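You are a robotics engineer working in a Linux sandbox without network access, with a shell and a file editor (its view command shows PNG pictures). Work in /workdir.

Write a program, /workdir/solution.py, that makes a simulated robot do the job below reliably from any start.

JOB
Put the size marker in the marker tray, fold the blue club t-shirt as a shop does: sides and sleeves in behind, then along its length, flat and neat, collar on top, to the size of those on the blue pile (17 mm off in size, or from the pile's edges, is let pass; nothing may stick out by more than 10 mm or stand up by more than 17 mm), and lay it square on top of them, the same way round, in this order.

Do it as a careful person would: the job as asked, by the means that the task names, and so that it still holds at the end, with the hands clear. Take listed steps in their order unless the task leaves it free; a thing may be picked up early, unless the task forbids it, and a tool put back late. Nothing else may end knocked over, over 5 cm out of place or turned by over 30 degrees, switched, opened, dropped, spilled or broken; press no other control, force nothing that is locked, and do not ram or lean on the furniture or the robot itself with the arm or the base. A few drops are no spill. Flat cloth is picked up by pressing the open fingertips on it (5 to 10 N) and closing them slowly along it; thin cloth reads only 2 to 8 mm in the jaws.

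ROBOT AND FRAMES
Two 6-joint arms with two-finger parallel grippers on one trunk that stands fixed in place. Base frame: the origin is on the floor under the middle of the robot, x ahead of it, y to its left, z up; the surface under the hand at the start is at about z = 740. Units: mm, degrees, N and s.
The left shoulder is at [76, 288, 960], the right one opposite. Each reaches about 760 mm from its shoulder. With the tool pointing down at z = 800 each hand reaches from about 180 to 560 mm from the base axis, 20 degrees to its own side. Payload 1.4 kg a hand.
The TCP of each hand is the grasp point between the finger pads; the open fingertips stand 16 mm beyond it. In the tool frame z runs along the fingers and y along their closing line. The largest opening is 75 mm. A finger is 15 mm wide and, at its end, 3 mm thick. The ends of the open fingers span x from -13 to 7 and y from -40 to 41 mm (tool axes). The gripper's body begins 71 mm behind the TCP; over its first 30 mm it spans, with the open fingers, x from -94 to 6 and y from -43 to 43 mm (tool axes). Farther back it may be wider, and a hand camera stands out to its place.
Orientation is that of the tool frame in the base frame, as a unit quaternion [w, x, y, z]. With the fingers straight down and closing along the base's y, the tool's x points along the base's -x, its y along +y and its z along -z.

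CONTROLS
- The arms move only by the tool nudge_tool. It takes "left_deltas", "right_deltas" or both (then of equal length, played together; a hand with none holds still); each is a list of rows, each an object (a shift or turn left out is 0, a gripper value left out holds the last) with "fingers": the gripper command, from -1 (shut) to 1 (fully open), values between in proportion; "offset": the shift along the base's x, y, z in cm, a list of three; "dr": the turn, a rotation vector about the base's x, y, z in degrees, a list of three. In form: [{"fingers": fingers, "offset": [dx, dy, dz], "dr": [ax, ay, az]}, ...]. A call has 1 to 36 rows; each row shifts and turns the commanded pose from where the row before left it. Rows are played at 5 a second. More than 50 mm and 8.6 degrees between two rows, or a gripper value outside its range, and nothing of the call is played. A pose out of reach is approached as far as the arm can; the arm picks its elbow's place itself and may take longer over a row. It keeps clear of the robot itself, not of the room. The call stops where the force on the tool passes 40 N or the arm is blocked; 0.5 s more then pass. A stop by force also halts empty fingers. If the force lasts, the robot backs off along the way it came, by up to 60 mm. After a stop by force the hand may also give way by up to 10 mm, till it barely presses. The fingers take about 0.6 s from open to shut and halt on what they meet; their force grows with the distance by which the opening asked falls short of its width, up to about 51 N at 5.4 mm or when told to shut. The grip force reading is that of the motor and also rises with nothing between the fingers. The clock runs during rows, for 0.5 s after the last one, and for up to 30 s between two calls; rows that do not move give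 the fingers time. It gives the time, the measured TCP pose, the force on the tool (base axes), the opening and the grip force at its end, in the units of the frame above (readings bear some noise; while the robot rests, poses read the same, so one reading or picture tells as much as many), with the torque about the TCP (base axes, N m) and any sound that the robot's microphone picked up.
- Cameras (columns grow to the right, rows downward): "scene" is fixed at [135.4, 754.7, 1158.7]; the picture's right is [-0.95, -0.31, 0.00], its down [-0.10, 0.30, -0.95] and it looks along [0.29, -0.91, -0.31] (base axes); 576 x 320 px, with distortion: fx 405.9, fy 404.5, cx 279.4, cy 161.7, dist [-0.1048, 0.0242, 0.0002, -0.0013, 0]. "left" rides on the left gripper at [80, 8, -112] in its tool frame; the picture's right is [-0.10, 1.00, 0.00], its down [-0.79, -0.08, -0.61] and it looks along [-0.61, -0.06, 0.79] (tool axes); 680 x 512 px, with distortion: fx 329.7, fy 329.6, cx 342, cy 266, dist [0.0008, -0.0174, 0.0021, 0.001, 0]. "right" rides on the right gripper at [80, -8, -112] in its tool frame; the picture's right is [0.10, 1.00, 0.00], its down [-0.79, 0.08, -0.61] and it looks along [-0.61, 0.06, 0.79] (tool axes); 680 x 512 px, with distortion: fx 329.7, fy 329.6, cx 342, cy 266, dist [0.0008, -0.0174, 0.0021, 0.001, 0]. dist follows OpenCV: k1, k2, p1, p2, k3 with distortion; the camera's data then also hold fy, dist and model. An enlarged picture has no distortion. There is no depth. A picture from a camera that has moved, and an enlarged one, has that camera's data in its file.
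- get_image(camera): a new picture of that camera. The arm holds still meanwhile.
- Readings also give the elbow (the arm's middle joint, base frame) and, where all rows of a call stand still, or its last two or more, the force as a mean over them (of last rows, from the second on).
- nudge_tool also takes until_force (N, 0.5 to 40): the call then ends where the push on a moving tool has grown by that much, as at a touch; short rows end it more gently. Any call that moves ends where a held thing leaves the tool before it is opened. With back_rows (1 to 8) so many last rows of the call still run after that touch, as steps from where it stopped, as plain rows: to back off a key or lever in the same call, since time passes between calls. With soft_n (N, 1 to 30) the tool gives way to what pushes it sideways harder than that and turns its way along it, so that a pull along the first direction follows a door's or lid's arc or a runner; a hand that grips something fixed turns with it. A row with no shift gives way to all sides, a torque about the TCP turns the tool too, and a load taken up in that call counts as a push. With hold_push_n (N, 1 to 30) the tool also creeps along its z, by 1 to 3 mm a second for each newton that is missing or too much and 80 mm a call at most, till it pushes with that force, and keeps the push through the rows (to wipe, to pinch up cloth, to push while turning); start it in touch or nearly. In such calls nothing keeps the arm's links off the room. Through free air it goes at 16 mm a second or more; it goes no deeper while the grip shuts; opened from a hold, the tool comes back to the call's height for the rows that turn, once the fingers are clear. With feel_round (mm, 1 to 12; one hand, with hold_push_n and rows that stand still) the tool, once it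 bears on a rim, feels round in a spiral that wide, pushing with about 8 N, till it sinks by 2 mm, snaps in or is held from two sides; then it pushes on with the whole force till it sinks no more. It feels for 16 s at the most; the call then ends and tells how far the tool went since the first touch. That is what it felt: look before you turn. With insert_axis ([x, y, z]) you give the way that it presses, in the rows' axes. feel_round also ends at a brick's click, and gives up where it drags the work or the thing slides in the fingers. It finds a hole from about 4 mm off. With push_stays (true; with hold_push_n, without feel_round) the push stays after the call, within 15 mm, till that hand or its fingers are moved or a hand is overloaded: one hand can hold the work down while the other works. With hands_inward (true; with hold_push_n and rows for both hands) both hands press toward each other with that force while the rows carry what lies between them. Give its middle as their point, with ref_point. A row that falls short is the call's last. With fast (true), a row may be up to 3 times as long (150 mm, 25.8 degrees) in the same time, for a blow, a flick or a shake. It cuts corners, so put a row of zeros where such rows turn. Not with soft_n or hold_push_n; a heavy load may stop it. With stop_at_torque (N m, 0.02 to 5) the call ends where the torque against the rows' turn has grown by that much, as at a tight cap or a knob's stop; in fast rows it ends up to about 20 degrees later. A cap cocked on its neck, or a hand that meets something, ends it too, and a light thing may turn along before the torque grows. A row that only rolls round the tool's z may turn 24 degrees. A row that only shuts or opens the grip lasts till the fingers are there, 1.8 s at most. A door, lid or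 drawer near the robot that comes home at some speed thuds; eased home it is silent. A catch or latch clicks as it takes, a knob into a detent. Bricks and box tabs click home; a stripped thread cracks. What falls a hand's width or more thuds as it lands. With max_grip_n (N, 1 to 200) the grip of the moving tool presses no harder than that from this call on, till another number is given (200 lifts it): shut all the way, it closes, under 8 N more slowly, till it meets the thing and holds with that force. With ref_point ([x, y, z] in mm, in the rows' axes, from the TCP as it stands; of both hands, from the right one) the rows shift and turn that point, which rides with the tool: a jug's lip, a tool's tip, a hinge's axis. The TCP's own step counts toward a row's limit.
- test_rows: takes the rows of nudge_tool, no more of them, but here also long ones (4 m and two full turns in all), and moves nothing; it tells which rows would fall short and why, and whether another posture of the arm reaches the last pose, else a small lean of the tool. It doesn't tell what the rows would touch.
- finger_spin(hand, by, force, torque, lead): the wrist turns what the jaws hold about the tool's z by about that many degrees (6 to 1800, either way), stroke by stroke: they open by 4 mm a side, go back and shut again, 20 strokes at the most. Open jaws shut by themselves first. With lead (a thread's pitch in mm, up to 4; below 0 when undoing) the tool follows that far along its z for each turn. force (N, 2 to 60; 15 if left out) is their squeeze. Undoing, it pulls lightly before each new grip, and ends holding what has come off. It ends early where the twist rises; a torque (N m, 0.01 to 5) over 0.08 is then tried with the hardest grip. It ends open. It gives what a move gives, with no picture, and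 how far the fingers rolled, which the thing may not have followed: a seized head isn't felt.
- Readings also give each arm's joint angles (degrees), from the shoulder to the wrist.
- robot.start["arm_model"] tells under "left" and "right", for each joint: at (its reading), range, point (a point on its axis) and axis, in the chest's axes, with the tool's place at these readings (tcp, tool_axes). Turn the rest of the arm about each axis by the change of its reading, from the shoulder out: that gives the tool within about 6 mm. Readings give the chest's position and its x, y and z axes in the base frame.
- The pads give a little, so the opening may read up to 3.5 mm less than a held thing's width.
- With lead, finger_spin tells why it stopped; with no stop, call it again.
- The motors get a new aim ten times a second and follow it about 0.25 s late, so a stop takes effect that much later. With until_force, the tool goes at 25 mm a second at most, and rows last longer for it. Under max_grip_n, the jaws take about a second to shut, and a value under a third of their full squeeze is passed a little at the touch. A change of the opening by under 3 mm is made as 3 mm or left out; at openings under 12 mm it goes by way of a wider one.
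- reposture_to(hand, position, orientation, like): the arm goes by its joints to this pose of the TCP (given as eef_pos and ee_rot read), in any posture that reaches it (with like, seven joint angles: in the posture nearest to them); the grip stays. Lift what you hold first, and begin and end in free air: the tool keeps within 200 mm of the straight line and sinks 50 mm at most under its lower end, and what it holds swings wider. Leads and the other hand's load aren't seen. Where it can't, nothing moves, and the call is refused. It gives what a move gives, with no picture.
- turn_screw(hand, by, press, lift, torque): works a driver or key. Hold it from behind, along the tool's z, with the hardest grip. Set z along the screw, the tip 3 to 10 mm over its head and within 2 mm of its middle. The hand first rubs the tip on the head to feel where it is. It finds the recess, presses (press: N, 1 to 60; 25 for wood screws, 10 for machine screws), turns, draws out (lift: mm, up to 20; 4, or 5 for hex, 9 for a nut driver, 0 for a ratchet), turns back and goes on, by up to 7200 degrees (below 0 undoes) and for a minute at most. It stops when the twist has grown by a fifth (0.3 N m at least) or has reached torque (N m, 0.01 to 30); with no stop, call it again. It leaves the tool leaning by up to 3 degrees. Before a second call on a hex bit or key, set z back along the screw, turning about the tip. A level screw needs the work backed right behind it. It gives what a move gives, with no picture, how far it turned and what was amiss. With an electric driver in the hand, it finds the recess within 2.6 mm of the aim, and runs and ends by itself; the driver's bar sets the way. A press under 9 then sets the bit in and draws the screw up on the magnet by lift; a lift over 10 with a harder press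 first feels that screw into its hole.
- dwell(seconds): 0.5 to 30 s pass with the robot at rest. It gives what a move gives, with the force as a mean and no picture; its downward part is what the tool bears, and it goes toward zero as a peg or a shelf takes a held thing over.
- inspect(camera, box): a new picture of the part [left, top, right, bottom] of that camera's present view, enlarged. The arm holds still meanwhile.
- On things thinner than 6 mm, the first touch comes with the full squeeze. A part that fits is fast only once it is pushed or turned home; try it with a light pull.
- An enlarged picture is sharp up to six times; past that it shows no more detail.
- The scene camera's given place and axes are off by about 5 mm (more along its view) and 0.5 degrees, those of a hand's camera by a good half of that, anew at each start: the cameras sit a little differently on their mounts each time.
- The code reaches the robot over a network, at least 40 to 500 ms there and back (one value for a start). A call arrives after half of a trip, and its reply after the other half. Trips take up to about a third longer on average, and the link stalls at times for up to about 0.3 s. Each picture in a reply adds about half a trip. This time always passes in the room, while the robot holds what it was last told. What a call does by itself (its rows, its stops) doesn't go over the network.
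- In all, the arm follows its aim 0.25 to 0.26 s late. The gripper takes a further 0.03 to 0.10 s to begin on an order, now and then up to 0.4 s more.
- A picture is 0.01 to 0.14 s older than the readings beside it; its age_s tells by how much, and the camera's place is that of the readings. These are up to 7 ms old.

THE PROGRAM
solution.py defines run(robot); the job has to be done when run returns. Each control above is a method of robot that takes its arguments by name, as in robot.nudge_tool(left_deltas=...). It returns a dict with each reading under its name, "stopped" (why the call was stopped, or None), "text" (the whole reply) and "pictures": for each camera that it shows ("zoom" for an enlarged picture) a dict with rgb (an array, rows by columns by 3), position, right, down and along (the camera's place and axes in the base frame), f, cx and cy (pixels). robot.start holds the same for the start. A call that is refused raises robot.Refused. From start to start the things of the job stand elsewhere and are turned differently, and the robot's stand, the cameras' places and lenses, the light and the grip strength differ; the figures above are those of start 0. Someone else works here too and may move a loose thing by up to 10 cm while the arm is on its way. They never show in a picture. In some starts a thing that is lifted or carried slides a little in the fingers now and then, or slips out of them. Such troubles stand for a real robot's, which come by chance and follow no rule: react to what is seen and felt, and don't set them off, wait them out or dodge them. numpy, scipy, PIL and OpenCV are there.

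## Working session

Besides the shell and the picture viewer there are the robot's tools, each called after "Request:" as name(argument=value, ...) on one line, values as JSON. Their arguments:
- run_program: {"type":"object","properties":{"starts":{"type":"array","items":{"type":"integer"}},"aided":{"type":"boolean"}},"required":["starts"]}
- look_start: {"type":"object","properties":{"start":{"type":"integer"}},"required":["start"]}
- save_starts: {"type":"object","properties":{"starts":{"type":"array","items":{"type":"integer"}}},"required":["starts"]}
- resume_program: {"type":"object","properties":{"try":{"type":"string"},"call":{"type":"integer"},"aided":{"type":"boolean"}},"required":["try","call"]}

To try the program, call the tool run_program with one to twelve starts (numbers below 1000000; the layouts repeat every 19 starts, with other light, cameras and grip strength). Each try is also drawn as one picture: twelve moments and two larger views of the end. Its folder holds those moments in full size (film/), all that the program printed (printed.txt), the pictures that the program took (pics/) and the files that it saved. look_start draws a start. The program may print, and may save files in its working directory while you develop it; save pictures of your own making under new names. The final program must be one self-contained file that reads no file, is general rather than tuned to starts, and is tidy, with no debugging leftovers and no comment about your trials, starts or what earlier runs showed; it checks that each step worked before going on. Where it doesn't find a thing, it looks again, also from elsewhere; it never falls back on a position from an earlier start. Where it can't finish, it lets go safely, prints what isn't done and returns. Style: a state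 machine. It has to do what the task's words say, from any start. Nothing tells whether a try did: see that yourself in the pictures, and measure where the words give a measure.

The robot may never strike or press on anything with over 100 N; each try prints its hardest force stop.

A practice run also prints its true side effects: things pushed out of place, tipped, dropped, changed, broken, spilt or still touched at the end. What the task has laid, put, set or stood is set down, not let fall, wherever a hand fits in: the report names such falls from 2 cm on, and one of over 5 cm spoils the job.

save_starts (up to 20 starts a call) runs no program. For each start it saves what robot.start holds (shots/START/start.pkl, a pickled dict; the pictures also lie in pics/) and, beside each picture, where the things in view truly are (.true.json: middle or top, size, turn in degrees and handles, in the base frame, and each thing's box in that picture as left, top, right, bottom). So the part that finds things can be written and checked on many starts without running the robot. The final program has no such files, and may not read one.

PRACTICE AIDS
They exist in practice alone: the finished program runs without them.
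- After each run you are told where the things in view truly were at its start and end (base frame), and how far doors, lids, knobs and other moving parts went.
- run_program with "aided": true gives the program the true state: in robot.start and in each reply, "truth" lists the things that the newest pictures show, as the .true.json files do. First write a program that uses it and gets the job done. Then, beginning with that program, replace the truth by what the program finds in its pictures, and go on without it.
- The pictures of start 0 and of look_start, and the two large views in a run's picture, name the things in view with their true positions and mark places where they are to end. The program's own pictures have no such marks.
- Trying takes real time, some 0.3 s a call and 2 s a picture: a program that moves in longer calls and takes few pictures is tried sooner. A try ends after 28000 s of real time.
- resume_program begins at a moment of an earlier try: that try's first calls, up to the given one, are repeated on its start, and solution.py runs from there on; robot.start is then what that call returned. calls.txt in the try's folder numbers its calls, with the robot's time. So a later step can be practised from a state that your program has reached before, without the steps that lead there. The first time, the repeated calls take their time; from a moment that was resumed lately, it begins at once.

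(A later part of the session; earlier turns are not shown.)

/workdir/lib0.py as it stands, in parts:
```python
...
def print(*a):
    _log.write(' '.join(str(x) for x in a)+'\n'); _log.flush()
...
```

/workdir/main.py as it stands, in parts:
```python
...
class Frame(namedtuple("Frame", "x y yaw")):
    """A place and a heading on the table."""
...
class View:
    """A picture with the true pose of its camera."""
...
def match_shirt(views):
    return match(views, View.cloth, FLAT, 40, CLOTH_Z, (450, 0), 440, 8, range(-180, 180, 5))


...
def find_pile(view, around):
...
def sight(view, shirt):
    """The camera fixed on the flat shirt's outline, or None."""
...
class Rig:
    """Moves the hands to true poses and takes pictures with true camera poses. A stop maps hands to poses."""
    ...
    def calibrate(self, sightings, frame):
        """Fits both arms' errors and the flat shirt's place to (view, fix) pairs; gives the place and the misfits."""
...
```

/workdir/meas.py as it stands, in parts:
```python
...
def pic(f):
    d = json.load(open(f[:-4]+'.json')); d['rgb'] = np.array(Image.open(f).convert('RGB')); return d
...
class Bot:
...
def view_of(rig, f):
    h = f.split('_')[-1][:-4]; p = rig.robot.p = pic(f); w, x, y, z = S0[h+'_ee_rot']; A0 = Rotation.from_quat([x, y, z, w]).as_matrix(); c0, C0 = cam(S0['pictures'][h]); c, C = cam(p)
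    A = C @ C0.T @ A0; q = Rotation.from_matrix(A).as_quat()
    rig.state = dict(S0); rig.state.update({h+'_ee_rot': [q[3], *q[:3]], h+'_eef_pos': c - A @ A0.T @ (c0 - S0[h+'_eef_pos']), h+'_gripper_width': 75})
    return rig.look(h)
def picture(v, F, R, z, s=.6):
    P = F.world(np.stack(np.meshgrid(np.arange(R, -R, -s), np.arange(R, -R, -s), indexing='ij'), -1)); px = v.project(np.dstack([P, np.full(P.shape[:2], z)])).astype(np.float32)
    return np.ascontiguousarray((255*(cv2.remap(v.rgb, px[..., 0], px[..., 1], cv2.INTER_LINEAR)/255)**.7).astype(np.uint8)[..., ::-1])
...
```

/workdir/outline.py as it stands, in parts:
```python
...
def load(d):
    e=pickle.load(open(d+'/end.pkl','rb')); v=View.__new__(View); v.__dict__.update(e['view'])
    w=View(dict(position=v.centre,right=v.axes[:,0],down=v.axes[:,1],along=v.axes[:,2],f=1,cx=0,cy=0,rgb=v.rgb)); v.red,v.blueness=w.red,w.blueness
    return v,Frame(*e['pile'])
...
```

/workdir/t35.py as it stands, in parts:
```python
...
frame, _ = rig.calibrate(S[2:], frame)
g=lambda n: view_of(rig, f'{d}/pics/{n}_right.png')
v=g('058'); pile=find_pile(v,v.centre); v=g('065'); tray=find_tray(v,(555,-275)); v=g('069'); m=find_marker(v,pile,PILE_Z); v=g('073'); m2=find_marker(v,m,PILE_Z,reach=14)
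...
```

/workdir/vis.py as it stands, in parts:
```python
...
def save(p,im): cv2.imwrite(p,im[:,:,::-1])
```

```bash
cd /workdir && python3 - <<'E'
import pickle,glob,json
import numpy as np
rows=[]
for f in sorted(glob.glob('runs/0[34]*_start*/pics/000_right.json')):
    n=int(f.split('start')[1].split('/')[0])
    r=json.load(open(f))['position']; l=json.load(open(f.replace('right','left')))['position']
    rows.append((n%19,n,tuple(int(x) for x in l),tuple(int(x) for x in r)))
seen=set()
for r in sorted(set(rows)):
    if r[0] not in seen or r[0] in (8,6): print(r)
    seen.add(r[0])
E
```

```text
(0, 0, (247, 79, 1065), (197, -193, 1123))
(1, 1, (176, 104, 1133), (262, -206, 1063))
(2, 2, (185, 75, 1117), (262, -205, 1063))
(3, 3, (192, 39, 1099), (224, -260, 1104))
(4, 99, (192, 40, 1064), (207, -280, 1063))
(5, 5, (191, 46, 1064), (212, -171, 1103))
(6, 6, (187, 72, 1092), (256, -216, 1063))
(6, 101, (188, 62, 1120), (278, -249, 1063))
(6, 120, (191, 47, 1108), (247, -230, 1063))
(6, 139, (181, 85, 1116), (249, -227, 1115))
(6, 158, (237, 111, 1065), (234, -248, 1121))
(6, 177, (189, 59, 1063), (209, -175, 1132))
(6, 215, (238, 108, 1064), (257, -215, 1063))
(7, 102, (185, 66, 1065), (212, -172, 1116))
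(8, 8, (187, -44, 1065), (146, -332, 1129))
(8, 103, (192, 3, 1065), (194, -293, 1107))
(8, 122, (192, 1, 1064), (180, -365, 1117))
(8, 141, (190, -31, 1066), (189, -298, 1118))
(8, 160, (194, 4, 1065), (163, -378, 1062))
(8, 217, (192, -16, 1065), (78, -548, 1098))
(9, 104, (190, 53, 1065), (246, -231, 1123))
(10, 10, (188, 65, 1065), (216, -270, 1116))
(11, 11, (186, 74, 1103), (241, -238, 1063))
(12, 107, (186, 64, 1064), (249, -228, 1087))
(13, 108, (190, 44, 1110), (284, -231, 1063))
(14, 14, (192, 32, 1063), (225, -260, 1120))
(15, 15, (192, 33, 1097), (199, -191, 1138))
(16, 16, (244, 86, 1065), (268, -195, 1063))
(17, 112, (186, 76, 1095), (255, -216, 1088))
(18, 113, (193, 35, 1064), (202, -187, 1137))
```

```bash
cd /workdir && for f in runs/03[4-8]*/log.txt; do grep -B1 "out of reach" $f | cut -c1-170 | sed "s|^|$(echo $f | cut -d/ -f2) |" ; done | grep -v -- "--$" | head -90
```

```text
035_start103 142 [lay_on_pile/carry] t=310.8 rt=42  | l [437, -329, 1021] F[-3, 6, -1] w5.1 | r [438, -453, 1026] F[-2, 3, -3] w6.0
035_start103      ! right hand out of reach, approached as far as the arm can: row 16 (row 16: joint 4, 6 at its end (1 is at the shoulder); short by 9.0 mm and 0.0 degrees)
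035_start103 159 [look_from] t=358.2 rt=4  | l [325, -282, 874] F[2, 33, 8] w74.8
035_start103      ! left hand out of reach, approached as far as the arm can: row 17 (row 17: the arm would meet the other arm; short by 12.0 mm and 3.0 degrees)
035_start103 163 [park/travel] t=361.3 rt=1  | l [325, -282, 874] F[4, 28, 7] w74.8
035_start103      ! left hand out of reach, approached as far as the arm can: row 1 (row 1: the arm would meet the other arm; short by 5.0 mm and 0.0 degrees)
036_start122 160 [look_from] t=392.6 rt=5  | l [324, -280, 875] F[2, 36, 7] w74.9
036_start122      ! left hand out of reach, approached as far as the arm can: row 17 (row 17: the arm would meet the other arm; short by 19.0 mm and 4.0 degrees)
036_start125 145 [lay_on_pile/carry] t=339.2 rt=37  | l [458, -212, 1029] F[-4, 4, -2] w7.4 | r [476, -286, 1024] F[-4, 2, -2] w6.4
036_start125      ! right hand out of reach, approached as far as the arm can: row 13 (row 13: joint 6 at its end (1 is at the shoulder); short by 24.0 mm and 0.0 degrees)
036_start125 147 [lay_on_pile/carry] t=341.2 rt=12  | l [459, -217, 1015] F[-4, 4, -1] w7.4 | r [477, -292, 1020] F[-2, 1, -1] w6.4
036_start125      ! right hand out of reach, approached as far as the arm can: row 1 (row 1: joint 6 at its end (1 is at the shoulder); short by 10.0 mm and 1.0 degrees)
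036_start125 149 [lay_on_pile/carry] t=343.2 rt=12  | l [439, -223, 992] F[2, -4, 0] w7.4 | r [464, -296, 1004] F[3, -1, 1] w6.4
036_start125      ! right hand out of reach, approached as far as the arm can: row 2 (row 2: joint 4, 6 at its end (1 is at the shoulder); short by 8.0 mm and 1.0 degrees)
036_start131 139 [lay_on_pile/carry] t=289.1 rt=42  | l [447, -188, 1028] F[-2, 2, 0] w7.0 | r [463, -285, 1026] F[1, 0, 1] w7.0
036_start131      ! right hand out of reach, approached as far as the arm can: row 14 (row 14: joint 4, 6 at its end (1 is at the shoulder); short by 10.0 mm and 0.0 degrees)
036_start131 141 [lay_on_pile/carry] t=290.9 rt=12  | l [447, -200, 1006] F[-3, 4, -1] w7.0 | r [463, -292, 1019] F[0, 1, 0] w7.0
036_start131      ! right hand out of reach, approached as far as the arm can: row 2 (row 2: joint 4, 6 at its end (1 is at the shoulder); short by 14.0 mm and 1.0 degrees)
036_start131 143 [lay_on_pile/carry] t=292.7 rt=14  | l [418, -209, 980] F[4, -3, -1] w7.0 | r [445, -296, 998] F[4, -1, 0] w7.0
036_start131      ! right hand out of reach, approached as far as the arm can: row 3 (row 3: joint 4, 6 at its end (1 is at the shoulder); short by 13.0 mm and 3.0 degrees)
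037_start141 168 [return_pile] t=342.9 rt=27  | r [311, -452, 748] F[-2, 2, 1] w75.0
037_start141      ! right hand out of reach, approached as far as the arm can: row 8 (row 8: joint 6 at its end (1 is at the shoulder); short by 4.0 mm and 0.0 degrees)
038_start160 165 [return_pile] t=341.9 rt=28  | r [308, -453, 748] F[-2, 2, 0] w74.6
038_start160      ! right hand out of reach, approached as far as the arm can: row 9 (row 9: joint 6 at its end (1 is at the shoulder); short by 7.0 mm and 0.0 degrees)
038_start165 165 [lower] t=323.5 rt=9  | r [194, -262, 881] F[0, -2, 1] w59.7
038_start165      ! right hand out of reach, approached as far as the arm can: row 1 (row 1: the arm would meet the robot's body; short by 23.0 mm and 0.0 degrees)
```

```bash
cd /workdir && grep -n "" runs/038_start165/log.txt | sed -n '/make_room/,$p' | cut -c1-200 | head -50; echo; tail -32 runs/038_start160/log.txt | cut -c1-220
```

```text
93:123 [make_room/park/travel] t=236.4 rt=3  | l [184, 298, 932] F[2, 0, 1] w74.7
94:124 [make_room/look_down/look_from] t=240.0 rt=2  | r [269, -259, 983] F[-1, 0, -2] w75.0
95:SEEK pile [ 291.9 -256.5    0.9] [-0.2 -0.2  0.5] wall 241
96:PILES seen [0, 0, -1] [8, 6, 0] [0, -3, -2] from home [0, 3]
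97:127 [make_room/travel] t=245.0 rt=2  | r [292, -256, 875] F[0, 1, 0] w60.0
98:128 [make_room/lower] t=246.0 rt=1  | r [287, -258, 830] F[0, 0, 1] w60.0
99:129 [make_room/lower] t=247.3 rt=1  | r [294, -256, 806] F[0, -1, 0] w60.0
100:  lowered [1.9 0.5 0.8]
101:130 [make_room/drag/press] t=249.9 rt=4  | r [297, -257, 795] F[-2, 0, 14] w60.0
102:131 [make_room/drag/press] t=252.5 rt=5  | r [298, -257, 794] F[0, -1, 19] w60.0
103:132 [make_room/drag/press] t=255.1 rt=4  | r [298, -257, 794] F[-4, 0, 18] w60.0
104:133 [make_room/drag/press] t=257.5 rt=4  | r [299, -257, 794] F[-5, 0, 16] w60.0
105:134 [make_room/drag] t=258.5 rt=2  | r [335, -254, 830] F[0, 0, -2] w60.0
106:135 [make_room/park/travel] t=259.3 rt=1  | l [183, 300, 932] F[0, 0, 0] w74.7
107:136 [make_room/look_down/look_from] t=261.8 rt=2  | r [283, -258, 982] F[3, 0, 2] w75.0
108:SEEK pile [ 296.1 -255.5    1.8] [-0.9  0.7  0.5] wall 242
109:PILES seen [-9, 0, 0] [-3, 6, 1] [-11, -2, -2] from home [5, 3]
110:139 [lay_on_pile/measure_shirt/look_from] t=267.8 rt=2  | l [329, 153, 1018] F[0, -1, 2] w74.7 | r [327, -107, 1021] F[0, 1, 1] w75.0
111:FOUND 5 [476.6  28.8   3.2] [ 87.4  90.2 -88.7  84.8] off [ 6.6  8.8 -2.8]
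112:TIPS m2 own [-224, 30, -228, -31, 115, 53, 104, -69] neck [203, -6] top 762.0
113:143 [lay_on_pile/travel] t=273.6 rt=3  | l [449, 98, 821] F[0, 1, 1] w63.7 | r [457, -36, 823] F[0, 0, 0] w64.0
114:144 [lay_on_pile/pinch_up/lower] t=274.6 rt=1  | l [451, 97, 773] F[0, 0, 1] w63.7 | r [459, -31, 774] F[-1, -1, 1] w64.0
115:145 [lay_on_pile/pinch_up/lower] t=275.8 rt=6  | l [455, 94, 748] F[0, 1, 6] w63.7 | r [459, -31, 745] F[-4, -2, 6] w64.0
116:  lowered [ 2.1 -4.1 -1.9] [ 0.5  0.9 -5.5]
117:146 [lay_on_pile/pinch/press] t=280.0 rt=36 STOP stopped in row 15 (right hand): the held thing left the tool; the comm | l [458, 85, 749] F[0, 2, 5] w17.4 | r [458, -32, 745] F[-2, -2, 3] w15.8
118:147 [lay_on_pile/pinch/set_fingers] t=285.8 rt=70  | l [459, 84, 750] F[-2, -1, 2] w8.5 | r [458, -32, 746] F[0, 0, 3] w5.0
119:PINCH ([-20, 70], [-14, 56], 8.5) ([-22, -59], [-22, -60], 5.0)
120:148 [lay_on_pile/carry] t=289.9 rt=37  | l [469, 92, 1018] F[0, -1, -1] w8.3 | r [472, -35, 1021] F[4, 3, 0] w5.0
121:TIPS hang own [-22, 25, -7, -36, 15, 46, -36, 6] neck [24, -26] top 1049.0 mid 938.0 corners [44, -98, 31, 65, -46, 61, -55, -46]
122:150 [lay_on_pile/carry] t=293.6 rt=38  | l [423, -185, 1030] F[-3, 1, -2] w8.3 | r [432, -315, 1025] F[2, 0, 1] w4.8
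123:TIPS hang own [-24, 37, -7, -35, 11, 56, -37, 15] neck [17, -14] top 1055.0 mid 947.0 corners [56, -81, 36, 73, -40, 78, -49, -57]
124:152 [lay_on_pile/carry] t=298.7 rt=53  | l [243, -197, 884] F[0, 1, 1] w8.3 | r [244, -320, 883] F[1, -1, 2] w4.8
125:153 [lay_on_pile/carry] t=301.1 rt=30  | l [209, -195, 821] F[-1, 3, 2] w8.3 | r [209, -323, 821] F[-1, 1, 0] w4.8
126:154 [lay_on_pile/release/set_fingers] t=302.3 rt=13  | l [204, -194, 821] F[0, 0, 2] w26.2 | r [207, -324, 821] F[0, -1, 1] w25.8
127:155 [withdraw] t=306.6 rt=28  | l [196, -191, 910] F[0, -1, -1] w26.2 | r [204, -330, 913] F[0, 1, -2] w25.8
128:TIPS laid own [84, 49, 84, -48, 26, 64, 55, 15] neck [104, -16] top 840.0 mid 816.0 corners [98, -96, 94, 93, -113, 79, -110, -85]
129:157 [park/travel] t=311.1 rt=3  | l [186, 302, 929] F[-2, 0, -1] w75.0
130:158 [travel] t=314.9 rt=3  | r [270, -255, 888] F[-1, -2, -1] w59.8
131:159 [lower] t=315.8 rt=0  | r [267, -257, 859] F[0, 0, 0] w59.8
132:160 [lower] t=316.9 rt=2  | r [272, -256, 832] F[0, 1, 1] w59.8
133:  lowered [ 1.2  0.2 -0.4]
134:161 [press] t=319.5 rt=21  | r [274, -257, 815] F[0, -1, 2] w59.8
135:162 [] t=320.9 rt=17  | r [277, -256, 867] F[0, 0, -3] w59.7
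136:TIPS pat-25 own [83, 50, 83, -48, 23, 65, 55, 15] neck [89, -16] top 877.0 mid 823.0 corners [89, -95, 87, 93, -104, 78, -105, -84]
137:164 [travel] t=322.6 rt=17  | r [201, -260, 889] F[2, -1, 0] w59.7
138:165 [lower] t=323.5 rt=9  | r [194, -262, 881] F[0, -2, 1] w59.7
139:     ! right hand out of reach, approached as far as the arm can: row 1 (row 1: the arm would meet the robot's body; short by 23.0 mm and 0.0 degrees)
140:HOOK withdraw on, 55)), 60); rig.lower(on, 1); rig.press({'right': [STILL]*3}, 7); rig.move([raised(rig.poses(['right']), 55)], step=15)
141:                                               ~~~~~~~~~^^^^^^^
142:  File "solution.py", line 1309, in g

PINCH ([-24, 62], [-18, 46], 6.9) ([-18, -68], [-16, -70], 7.9)
140 [lay_on_pile/carry] t=287.0 rt=46  | l [461, -25, 1009] F[-1, -3, -2] w6.9 | r [474, -159, 1017] F[-2, 2, -3] w7.9
TIPS hang own [-13, 12, -32, -43, 20, -4, -20, -22] neck [10, -34] top 1045.0 mid 933.0 corners [52, -94, 33, 69, -18, 80, -54, -89]
142 [lay_on_pile/carry] t=290.9 rt=33  | l [445, -277, 1032] F[-4, 5, -3] w6.9 | r [441, -407, 1028] F[-2, 3, -3] w7.6
TIPS hang own [5, 15, -27, -31, 26, 6, -22, -14] neck [17, -20] top 1058.0 mid 950.0 corners [57, -83, 28, 83, -17, 80, -49, -79]
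144 [lay_on_pile/carry] t=296.1 rt=53  | l [259, -269, 876] F[1, -3, -1] w6.6 | r [251, -394, 882] F[2, 0, 0] w7.6
145 [lay_on_pile/carry] t=298.0 rt=21  | l [225, -267, 827] F[0, 4, 1] w6.6 | r [211, -393, 821] F[1, -1, 0] w7.6
146 [lay_on_pile/release/set_fingers] t=299.2 rt=13  | l [222, -266, 824] F[-1, 2, 1] w25.7 | r [212, -395, 821] F[2, -2, 0] w25.7
147 [withdraw] t=301.1 rt=13  | l [216, -264, 911] F[0, 1, -1] w25.7 | r [207, -403, 913] F[1, 0, -2] w25.7
TIPS laid own [78, 41, 67, -48, 45, 12, 60, -8] neck [97, -15] top 846.0 mid 815.0 corners [88, 105, -115, 82, -107, -89, 82, -111]
149 [check_laid/park/travel] t=305.9 rt=3  | l [185, 146, 931] F[2, -1, 0] w74.6
150 [check_laid/look_down/look_from] t=310.8 rt=4  | r [201, -319, 1020] F[0, 1, -1] w74.6
OVERHANG 15 0.67
153 [park/travel] t=314.2 rt=1  | r [185, -300, 932] F[0, -1, 1] w74.6
154 [look_from] t=318.8 rt=4  | l [320, -115, 849] F[-1, 2, 1] w74.6
158 [park/travel] t=324.7 rt=4  | l [183, 142, 928] F[0, -1, 0] w74.6
TIPS end own [79, 44, 68, -45, 45, 14, 60, -6] neck [98, -12] top 846.0 mid 815.0 corners [87, 108, -115, 83, -106, -88, 84, -108]
PILES end [-1, -2, 0] [5, 0, 1] [0, -9, -2] from home [-10, 231]
161 [return_pile/travel] t=328.9 rt=3  | r [314, -208, 880] F[0, 0, 0] w74.6
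162 [return_pile] t=330.5 rt=1  | r [317, -204, 776] F[1, 0, 1] w74.6
163 [return_pile] t=331.7 rt=1  | r [315, -204, 750] F[0, 0, 1] w74.6
164 [return_pile] t=339.5 rt=80  | r [310, -405, 747] F[-2, 2, 1] w74.6
165 [return_pile] t=341.9 rt=28  | r [308, -453, 748] F[-2, 2, 0] w74.6
     ! right hand out of reach, approached as far as the arm can: row 9 (row 9: joint 6 at its end (1 is at the shoulder); short by 7.0 mm and 0.0 degrees)
166 [return_pile] t=344.3 rt=10  | r [310, -437, 880] F[0, -1, -2] w74.6
167 [check_pile/look_down/look_from] t=350.1 rt=5  | r [221, -464, 1049] F[1, 0, 1] w74.6
SEEK pile [ 302.5 -565.6   -1.3] [-9.5 -7.1 -1.9] wall 135
PILES seen [3, -2, -1] [12, 4, 0] [9, 4, -1] from home [-4, 8]
170 [return_pile/park/travel] t=354.5 rt=2  | r [184, -304, 933] F[1, -1, 1] w74.6
TIPS last own [79, 40, 68, -48, 45, 12, 60, -8] neck [99, -15] top 845.0 mid 815.0 corners [86, 105, -115, 80, -106, -90, 84, -109]
PILES last [9, 7, 2] [17, 13, 3] [14, 13, 2] from home [-4, 8]
PRINT Done.
```

```bash
cd /workdir && tail -62 runs/043_start215/calls.txt | tr '\n' ';'; ls runs/043_start215/pics/*.png | tail -14; cat meas.py; cat t27.py | head -20
```

```text
122 237.1 s nudge_tool;123 238.7 s dwell;124 238.7 s get_image;125 243.2 s nudge_tool;126 244.1 s nudge_tool;127 245.1 s nudge_tool;128 249.3 s nudge_tool;129 252.3 s nudge_tool;130 253.3 s nudge_tool;131 254.1 s nudge_tool;132 256.4 s nudge_tool;133 258.0 s dwell;134 258.1 s get_image;135 260.9 s nudge_tool;136 261.8 s nudge_tool;137 262.8 s nudge_tool;138 265.4 s nudge_tool;139 267.8 s nudge_tool;140 268.8 s nudge_tool;141 269.5 s nudge_tool;142 271.9 s nudge_tool;143 273.5 s dwell;144 273.6 s get_image;145 276.7 s nudge_tool;146 277.7 s nudge_tool;147 278.9 s nudge_tool;148 281.4 s nudge_tool;149 284.0 s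 nudge_tool;150 286.5 s nudge_tool;151 288.9 s nudge_tool;152 289.9 s nudge_tool;153 290.6 s nudge_tool;154 293.0 s nudge_tool;155 294.6 s dwell;156 294.8 s get_image;157 298.6 s nudge_tool;158 300.1 s dwell;159 300.2 s get_image;160 300.4 s get_image;161 304.2 s nudge_tool;162 305.2 s nudge_tool;163 306.4 s nudge_tool;164 316.2 s nudge_tool;165 320.1 s nudge_tool;166 324.1 s nudge_tool;167 328.8 s nudge_tool;168 330.6 s nudge_tool;169 331.8 s nudge_tool;170 336.1 s nudge_tool;171 341.4 s nudge_tool;172 345.1 s nudge_tool;173 346.7 s dwell;174 346.8 s get_image;175 349.6 s nudge_tool;176 350.8 s nudge_tool;177 352.0 s nudge_tool;178 357.2 s nudge_tool;179 359.6 s nudge_tool;180 363.8 s nudge_tool;181 365.4 s dwell;182 365.5 s get_image;183 367.1 s nudge_tool;runs/043_start215/pics/119_left.png
runs/043_start215/pics/120_right.png
runs/043_start215/pics/122_left.png
runs/043_start215/pics/123_right.png
runs/043_start215/pics/141_left.png
runs/043_start215/pics/142_right.png
runs/043_start215/pics/154_right.png
runs/043_start215/pics/165_right.png
runs/043_start215/pics/176_right.png
runs/043_start215/pics/189_right.png
runs/043_start215/pics/193_left.png
runs/043_start215/pics/194_right.png
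runs/043_start215/pics/210_right.png
runs/043_start215/pics/219_right.png
# meas.py RUN [starts]: replays the calibration from a clean run's own pictures, measures the laid shirt on the pile -> tmp/a.png
import sys, glob, json, pickle, os
exec(open('/workdir/main.py').read())
from PIL import Image
S0 = pickle.load(open('/workdir/shots/3/start.pkl', 'rb'))
def pic(f):
    d = json.load(open(f[:-4]+'.json')); d['rgb'] = np.array(Image.open(f).convert('RGB')); return d
def cam(p): return np.array(p['position'], float), Rotation.from_matrix(np.c_[p['right'], p['down'], p['along']]).as_matrix()
class Bot:
    start = S0
    def get_image(s, camera): return {'pictures': {camera: s.p}}
def view_of(rig, f):
    h = f.split('_')[-1][:-4]; p = rig.robot.p = pic(f); w, x, y, z = S0[h+'_ee_rot']; A0 = Rotation.from_quat([x, y, z, w]).as_matrix(); c0, C0 = cam(S0['pictures'][h]); c, C = cam(p)
    A = C @ C0.T @ A0; q = Rotation.from_matrix(A).as_quat()
    rig.state = dict(S0); rig.state.update({h+'_ee_rot': [q[3], *q[:3]], h+'_eef_pos': c - A @ A0.T @ (c0 - S0[h+'_eef_pos']), h+'_gripper_width': 75})
    return rig.look(h)
def picture(v, F, R, z, s=.6):
    P = F.world(np.stack(np.meshgrid(np.arange(R, -R, -s), np.arange(R, -R, -s), indexing='ij'), -1)); px = v.project(np.dstack([P, np.full(P.shape[:2], z)])).astype(np.float32)
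    return np.ascontiguousarray((255*(cv2.remap(v.rgb, px[..., 0], px[..., 1], cv2.INTER_LINEAR)/255)**.7).astype(np.uint8)[..., ::-1])
def one(d):
    fs = sorted(f for f in glob.glob(d+'/pics/*.png') if f.endswith(('left.png', 'right.png')) and '/000_' not in f); rig = Rig(Bot())
    V = [view_of(rig, f) for f in fs[:14]]; frame, _ = match_shirt(V[:2]+[View(pic(d+'/pics/000_scene.png'))]); S = []
    for v, f in zip(V, fs):
        v = view_of(rig, f)
        if fix := sight(v, frame): S.append((v, fix)); frame, _ = rig.calibrate(S, frame)
    frame, _ = rig.calibrate(S[2:], frame)
    last = max(i for i, f in enumerate(fs) if f.endswith('left.png') and pic(f)['position'][2] > 1000)      # the look at the strip before it is lifted
    before, after = view_of(rig, fs[last-1]), view_of(rig, fs[last+2])
    F = next(p for d in (0, 100, 200) if (p := find_pile(before, before.centre + [d, 0, 0])))
    P, N = after.edges(818, 830); L = F.local(P); N = N @ turn(F.yaw*UP)[:2, :2]
    def side(s, g):
        m = (abs(L[:, 0]-s) < 12) & (g*L[:, 1] > 55) & (g*L[:, 1] < 140) & (g*N[:, 1] > .5); return np.median(L[m, 1]) if m.sum() > 2 else np.nan
    l, r = (np.array([side(s, g) for s in (-90, -45, 0, 45, 75)]) for g in (1, -1))
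    L2 = F.local(after.edges(808, 830)[0]); far = L2[(abs(L2[:, 1]) < 110) & (L2[:, 0] < 140), 0].max()
    f = lambda a: ' '.join('  .' if np.isnan(x) else f'{x:3.0f}' for x in a); n = d.split('start')[1]
    im = picture(after, F, 150, 820); c, a, b = int(150/.6), int(114.5/.6), int(94.5/.6); cv2.rectangle(im, (c-b, c-a), (c+b, c+a), (0, 255, 255), 1)
    im = cv2.resize(im, (266, 266), interpolation=cv2.INTER_AREA); cv2.putText(im, n, (2, 14), 0, .5, (0, 255, 0), 1)
    cv2.imwrite(f'/workdir/tmp/m_{n}.png', im)
    return f"{n:>4} L {f(l)} R {f(-r)} W {f(l-r)} far {far:.0f} | " + open(d+'/printed.txt').read().strip().replace('\n', ' / ')[:150], im
if __name__ == '__main__':
    ds = sorted((d for d in glob.glob(f'/workdir/runs/{sys.argv[1]}_start*') if len(sys.argv) < 3 or d.split('start')[1] in sys.argv[2].split(',')), key=lambda d: int(d.split('start')[1])); T = []
    for d in ds:
        try: t, im = one(d); T.append(im); print(t, flush=True)
        except Exception as e: print(d, 'NOT MEASURED', repr(e)[:100], open(d+'/printed.txt').read()[:300])
    T += [T[0]*0]*(-len(T) % 6); cv2.imwrite('/workdir/tmp/a.png', np.vstack([np.hstack(T[i:i+6]) for i in range(0, len(T), 6)]))
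import glob, json, re, sys
exec(open('main.py').read())
from PIL import Image
np.set_printoptions(precision=2, suppress=True, linewidth=200)
def pic(f):
    d=json.load(open(f[:-4]+'.json')); d['rgb']=np.array(Image.open(f).convert('RGB')); return d
def marker_views():
    for run in sorted(glob.glob('runs/03[23]_start*')):
        m=re.search(r'SEEK size marker \[([^\]]*)\]',open(run+'/log.txt').read())
        if not m: continue
        M=np.array(m.group(1).split(),float); n=0
        for f in sorted(glob.glob(run+'/pics/*_right.png'))[8:]:
            d=json.load(open(f[:-4]+'.json'))
            if d['position'][2]<975 and d['along'][2]>-.7 and np.hypot(*(np.array(d['position'][:2])-M[:2]))<160 and abs(d['along'][1])>.7:
                yield run,f,M; n+=1
                if n==1: break
if __name__=='__main__':
    tiles=[]
    for run,f,M in marker_views():
        v=View(pic(f)); z=822
```

```bash
cd /workdir && cat > t36.py <<'E'
import sys
src=open('meas.py').read().split("if __name__")[0]; exec(src)
d='runs/043_start215'
fs = sorted(f for f in glob.glob(d+'/pics/*.png') if f.endswith(('left.png', 'right.png')) and '/000_' not in f); rig = Rig(Bot())
V = [view_of(rig, f) for f in fs[:14]]; frame, _ = match_shirt(V[:2]+[View(pic(d+'/pics/000_scene.png'))]); S = []
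for v, f in zip(V, fs):
    v = view_of(rig, f)
    if fix := sight(v, frame): S.append((v, fix)); frame, _ = rig.calibrate(S, frame)
frame, _ = rig.calibrate(S[2:], frame)
T=[]
for n in (154,165,176,189,210,219):
    v=view_of(rig,f'{d}/pics/{n}_right.png')
    p=find_pile(v,(300,-270))
    print(n, p and np.round(p,1))
    im=picture(v,Frame(305,-260,0),200,800,1.0); cv2.putText(im,str(n),(2,16),0,.6,(0,255,0),2); T.append(im)
cv2.imwrite('tmp/a.png',np.vstack([np.hstack(T[:3]),np.hstack(T[3:])]))
E
python3 t36.py
```

```text
154 [ 301.4 -291.1   -6.9]
165 [ 305.  -207.8  -10.4]
176 [ 305.5 -206.   -10.3]
189 [ 309.1 -199.   -10.8]
210 None
219 None
```

View /workdir/tmp/a.png

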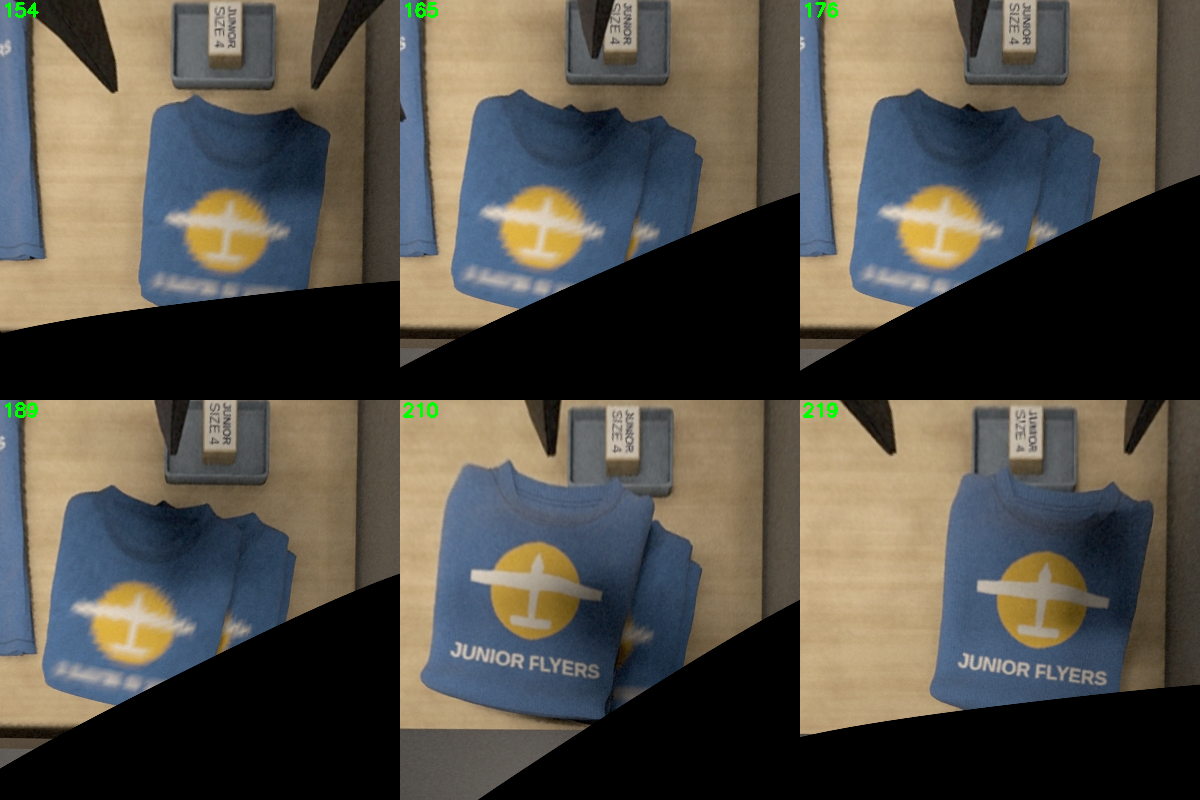

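```bash
cd /workdir && for f in runs/03[2-8]*/log.txt; do if grep -q "make_room/drag" $f; then echo "$(echo $f | cut -d/ -f2) L$(( $(echo $f | sed 's/.*start\([0-9]*\).*/\1/') % 19 )) $(grep 'SEEK pile' $f | head -1 | cut -c10-32) | $(grep 'PILES seen' $f | sed -n '2,9p' | cut -c11- | tail -1) | $(grep 'PILES last' $f | cut -c11-)"; fi; done; ls runs/043_start215/film; python3 - <<'E'
from PIL import Image
import numpy as np
a=Image.open('/workdir/runs/043_start215/pics/000_scene.png').convert('RGB').crop((270,70,480,230)).resize((840,640),Image.LANCZOS)
b=Image.open('/workdir/runs/043_start215/pics/210_right.png').convert('RGB')
c=Image.new('RGB',(840+680,640)); c.paste(a,(0,0)); c.paste(b,(840,0))
Image.fromarray((255*(np.array(c)/255)**.6).astype(np.uint8)).save('/workdir/tmp/a.png')
E
```

```text
032_start14 L14  [ 393.5 -398.4   -5.4] |  [-3, 5, -2] [2, 3, -1] [-3, -6, -3] from home [-6, 103] | 
032_start5 L5  [ 287.7 -303.1    3.4] |  | 
032_start8 L8  [ 315.2 -558.5    1.5] |  [-2, 1, -1] [4, 2, 0] [-3, -7, -2] from home [-6, 209] | 
033_start100 L5  [ 287.  -303.5    3.7] |  [-8, 5, -1] [0, 7, 0] [-7, -2, -2] from home [-18, 103] | 
033_start101 L6  [ 303.4 -291.7   -6.8] |  [-11, 3, -1] [-5, 2, 0] [-12, -7, -3] from home [-10, 80] | 
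033_start95 L0  [ 337.2 -278.5    2.7] |  [-4, 4, -1] [4, 9, 0] [-3, 0, -3] from home [-4, 24] | 
034_start100 L5  [ 287.  -303.9    3.8] |  [11, 49, -2] [18, 52, 0] [12, 45, -3] from home [8, 47] | 
034_start97 L2  [ 293.2 -261.3   -1.9] |  [2, 10, -2] [4, 9, 0] [-3, -1, -2] from home [12, 21] | 
035_start100 L5  [ 286.2 -304.     3.7] |  [-7, 4, -1] [0, 10, 0] [-7, 1, -3] from home [15, 52] | 
035_start103 L8  [ 313.6 -557.     1.5] |  [-5, 1, -5] [0, 3, -4] [-8, -5, -6] from home [-4, 181] | 
035_start108 L13  [ 291.5 -256.9    1. ] |  [-10, 1, 0] [-5, 7, 1] [-13, -2, -2] from home [5, 3] | 
035_start109 L14  [ 392.1 -399.3   -5.7] |  [-5, 4, -4] [0, 0, -3] [-6, -9, -5] from home [-9, 92] | 
035_start114 L0  [ 337.9 -279.3    2.5] |  [-6, 4, -3] [2, 9, -2] [-6, 0, -4] from home [-6, 34] | 
035_start120 L6  [ 302.8 -290.8   -6.7] |  [-6, -3, -2] [-2, -9, 0] [-8, -15, -3] from home [5, 74] | 
035_start97 L2  [ 292.4 -260.5   -1.7] |  [-8, -1, -1] [-5, 0, 0] [-11, -10, -2] from home [9, 14] | 
036_start122 L8  [ 315.3 -558.8    1.3] |  [-6, 5, -6] [0, 4, -5] [-6, -5, -7] from home [-7, 183] | 
036_start124 L10  [ 340.7 -293.    -5.7] |  [-10, 0, -3] [8, -27, 1] [2, -36, -2] from home [-8, 39] | 
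036_start128 L14  [ 391.1 -398.7   -5.4] |  [-4, 5, -4] [2, -3, -3] [-4, -11, -6] from home [-8, 92] | 
037_start134 L1  [ 348.7 -274.8   14.5] |  [2, -7, -1] [9, -2, 0] [6, 0, -2] from home [-4, -12] |  [5, 11, 2] [13, 17, 3] [9, 18, 1] from home [-4, -12]
037_start135 L2  [ 293.9 -260.8   -1.8] |  [-2, -7, -1] [3, -4, 0] [-3, -5, -1] from home [5, -3] |  [-8, 5, -1] [-3, 7, 0] [-9, 7, -1] from home [5, -3]
037_start138 L5  [ 287.1 -303.6    3.8] |  [3, -8, 0] [11, 0, 1] [6, 0, 0] from home [16, -10] |  [-5, 5, 0] [2, 12, 1] [-3, 12, 0] from home [16, -10]
037_start139 L6  [ 303.9 -292.4   -6.8] |  [-9, 0, -1] [-3, -1, 0] [-9, -10, -3] from home [-6, 88] | 
037_start141 L8  [ 314.9 -557.1    1.3] |  [5, 0, 0] [12, 3, 1] [8, 4, 0] from home [0, 10] |  [5, 9, 0] [12, 12, 1] [8, 13, 0] from home [0, 10]
037_start143 L10  [ 341.  -293.8   -5.8] |  [0, -5, -1] [6, -9, 0] [1, -12, -2] from home [-8, 3] |  [-4, 1, -1] [3, -4, 0] [-3, -6, -2] from home [-8, 3]
037_start145 L12  [ 349.5 -290.8  -14.5] |  [-4, -7, -2] [5, -11, -1] [-1, -10, -3] from home [-10, -2] |  [2, 4, 1] [12, 1, 2] [6, 1, 0] from home [-10, -2]
037_start147 L14  [ 392.7 -399.    -5.8] |  [0, -8, -1] [6, -8, 1] [1, -7, 0] from home [-15, -1] |  [2, 1, -4] [8, 1, -2] [3, 2, -3] from home [-15, -1]
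038_start152 L0  [ 336.  -281.2    2.5] |  [5, -6, 0] [13, -3, 1] [8, -4, -1] from home [-9, -5] |  [6, 12, 3] [14, 15, 4] [9, 14, 2] from home [-9, -5]
038_start153 L1  [ 346.4 -273.9   14.4] |  [3, -4, -1] [14, -3, 1] [10, -3, -2] from home [-5, -8] |  [0, 6, -1] [10, 7, 1] [6, 7, -2] from home [-5, -8]
038_start154 L2  [ 292.4 -260.3   -1.7] |  [0, -3, -1] [3, -2, 0] [-3, -3, -2] from home [6, 1] |  [-3, 3, -1] [0, 4, 0] [-6, 3, -2] from home [6, 1]
038_start157 L5  [ 286.8 -303.8    3.7] |  [2, -7, 0] [8, 0, 2] [3, 0, 0] from home [21, -8] |  [-4, 5, 3] [2, 13, 5] [-3, 12, 3] from home [21, -8]
038_start158 L6  [ 302.4 -292.1   -6.8] |  [1, -4, 1] [9, -9, 1] [3, -8, 0] from home [3, 4] |  [-4, 11, 1] [4, 6, 1] [-2, 6, 0] from home [3, 4]
038_start160 L8  [ 314.1 -556.9    1.5] |  [3, -2, -1] [12, 4, 0] [9, 4, -1] from home [-4, 8] |  [9, 7, 2] [17, 13, 3] [14, 13, 2] from home [-4, 8]
038_start162 L10  [ 339.5 -292.9   -5.8] |  [-2, -7, -1] [4, -11, 0] [-1, -13, -2] from home [-12, 2] |  [3, -3, -1] [10, -8, 0] [5, -9, -2] from home [-12, 2]
038_start164 L12  [ 346.8 -289.7  -14.3] |  [1, -6, -1] [8, -10, -1] [1, -9, -3] from home [-9, 0] |  [17, 5, 2] [24, 2, 2] [17, 2, 0] from home [-9, 0]
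038_start165 L13  [ 291.8 -256.7    0.9] |  [-9, 0, 0] [-3, 6, 1] [-11, -2, -2] from home [5, 3] |  [1, -1, 0] [7, 5, 1] [-1, -3, -2] from home [5, 3]
038_start166 L14  [ 392.  -399.2   -5.2] |  [4, -9, 0] [9, -9, 1] [4, -9, 0] from home [-8, -2] |  [12, 1, -3] [17, 0, -2] [12, 1, -3] from home [-8, -2]
038_start168 L16  [ 330.4 -228.8    0.8] |  [1, -9, -1] [11, -9, 0] [5, -12, -2] from home [-4, -6] |  [-2, 0, -1] [8, 0, 0] [2, -3, -2] from home [-4, -6]
038_start177 L6  [ 302.  -292.2   -6.9] |  [0, -4, -1] [5, -9, 0] [-1, -10, -2] from home [5, 3] |  [0, 2, -1] [4, -3, 0] [-2, -4, -2] from home [5, 3]
00_0s.png
01_17s.png
02_34s.png
03_58s.png
04_76s.png
05_101s.png
06_124s.png
07_158s.png
08_197s.png
09_252s.png
10_300s.png
11_367s.png
```

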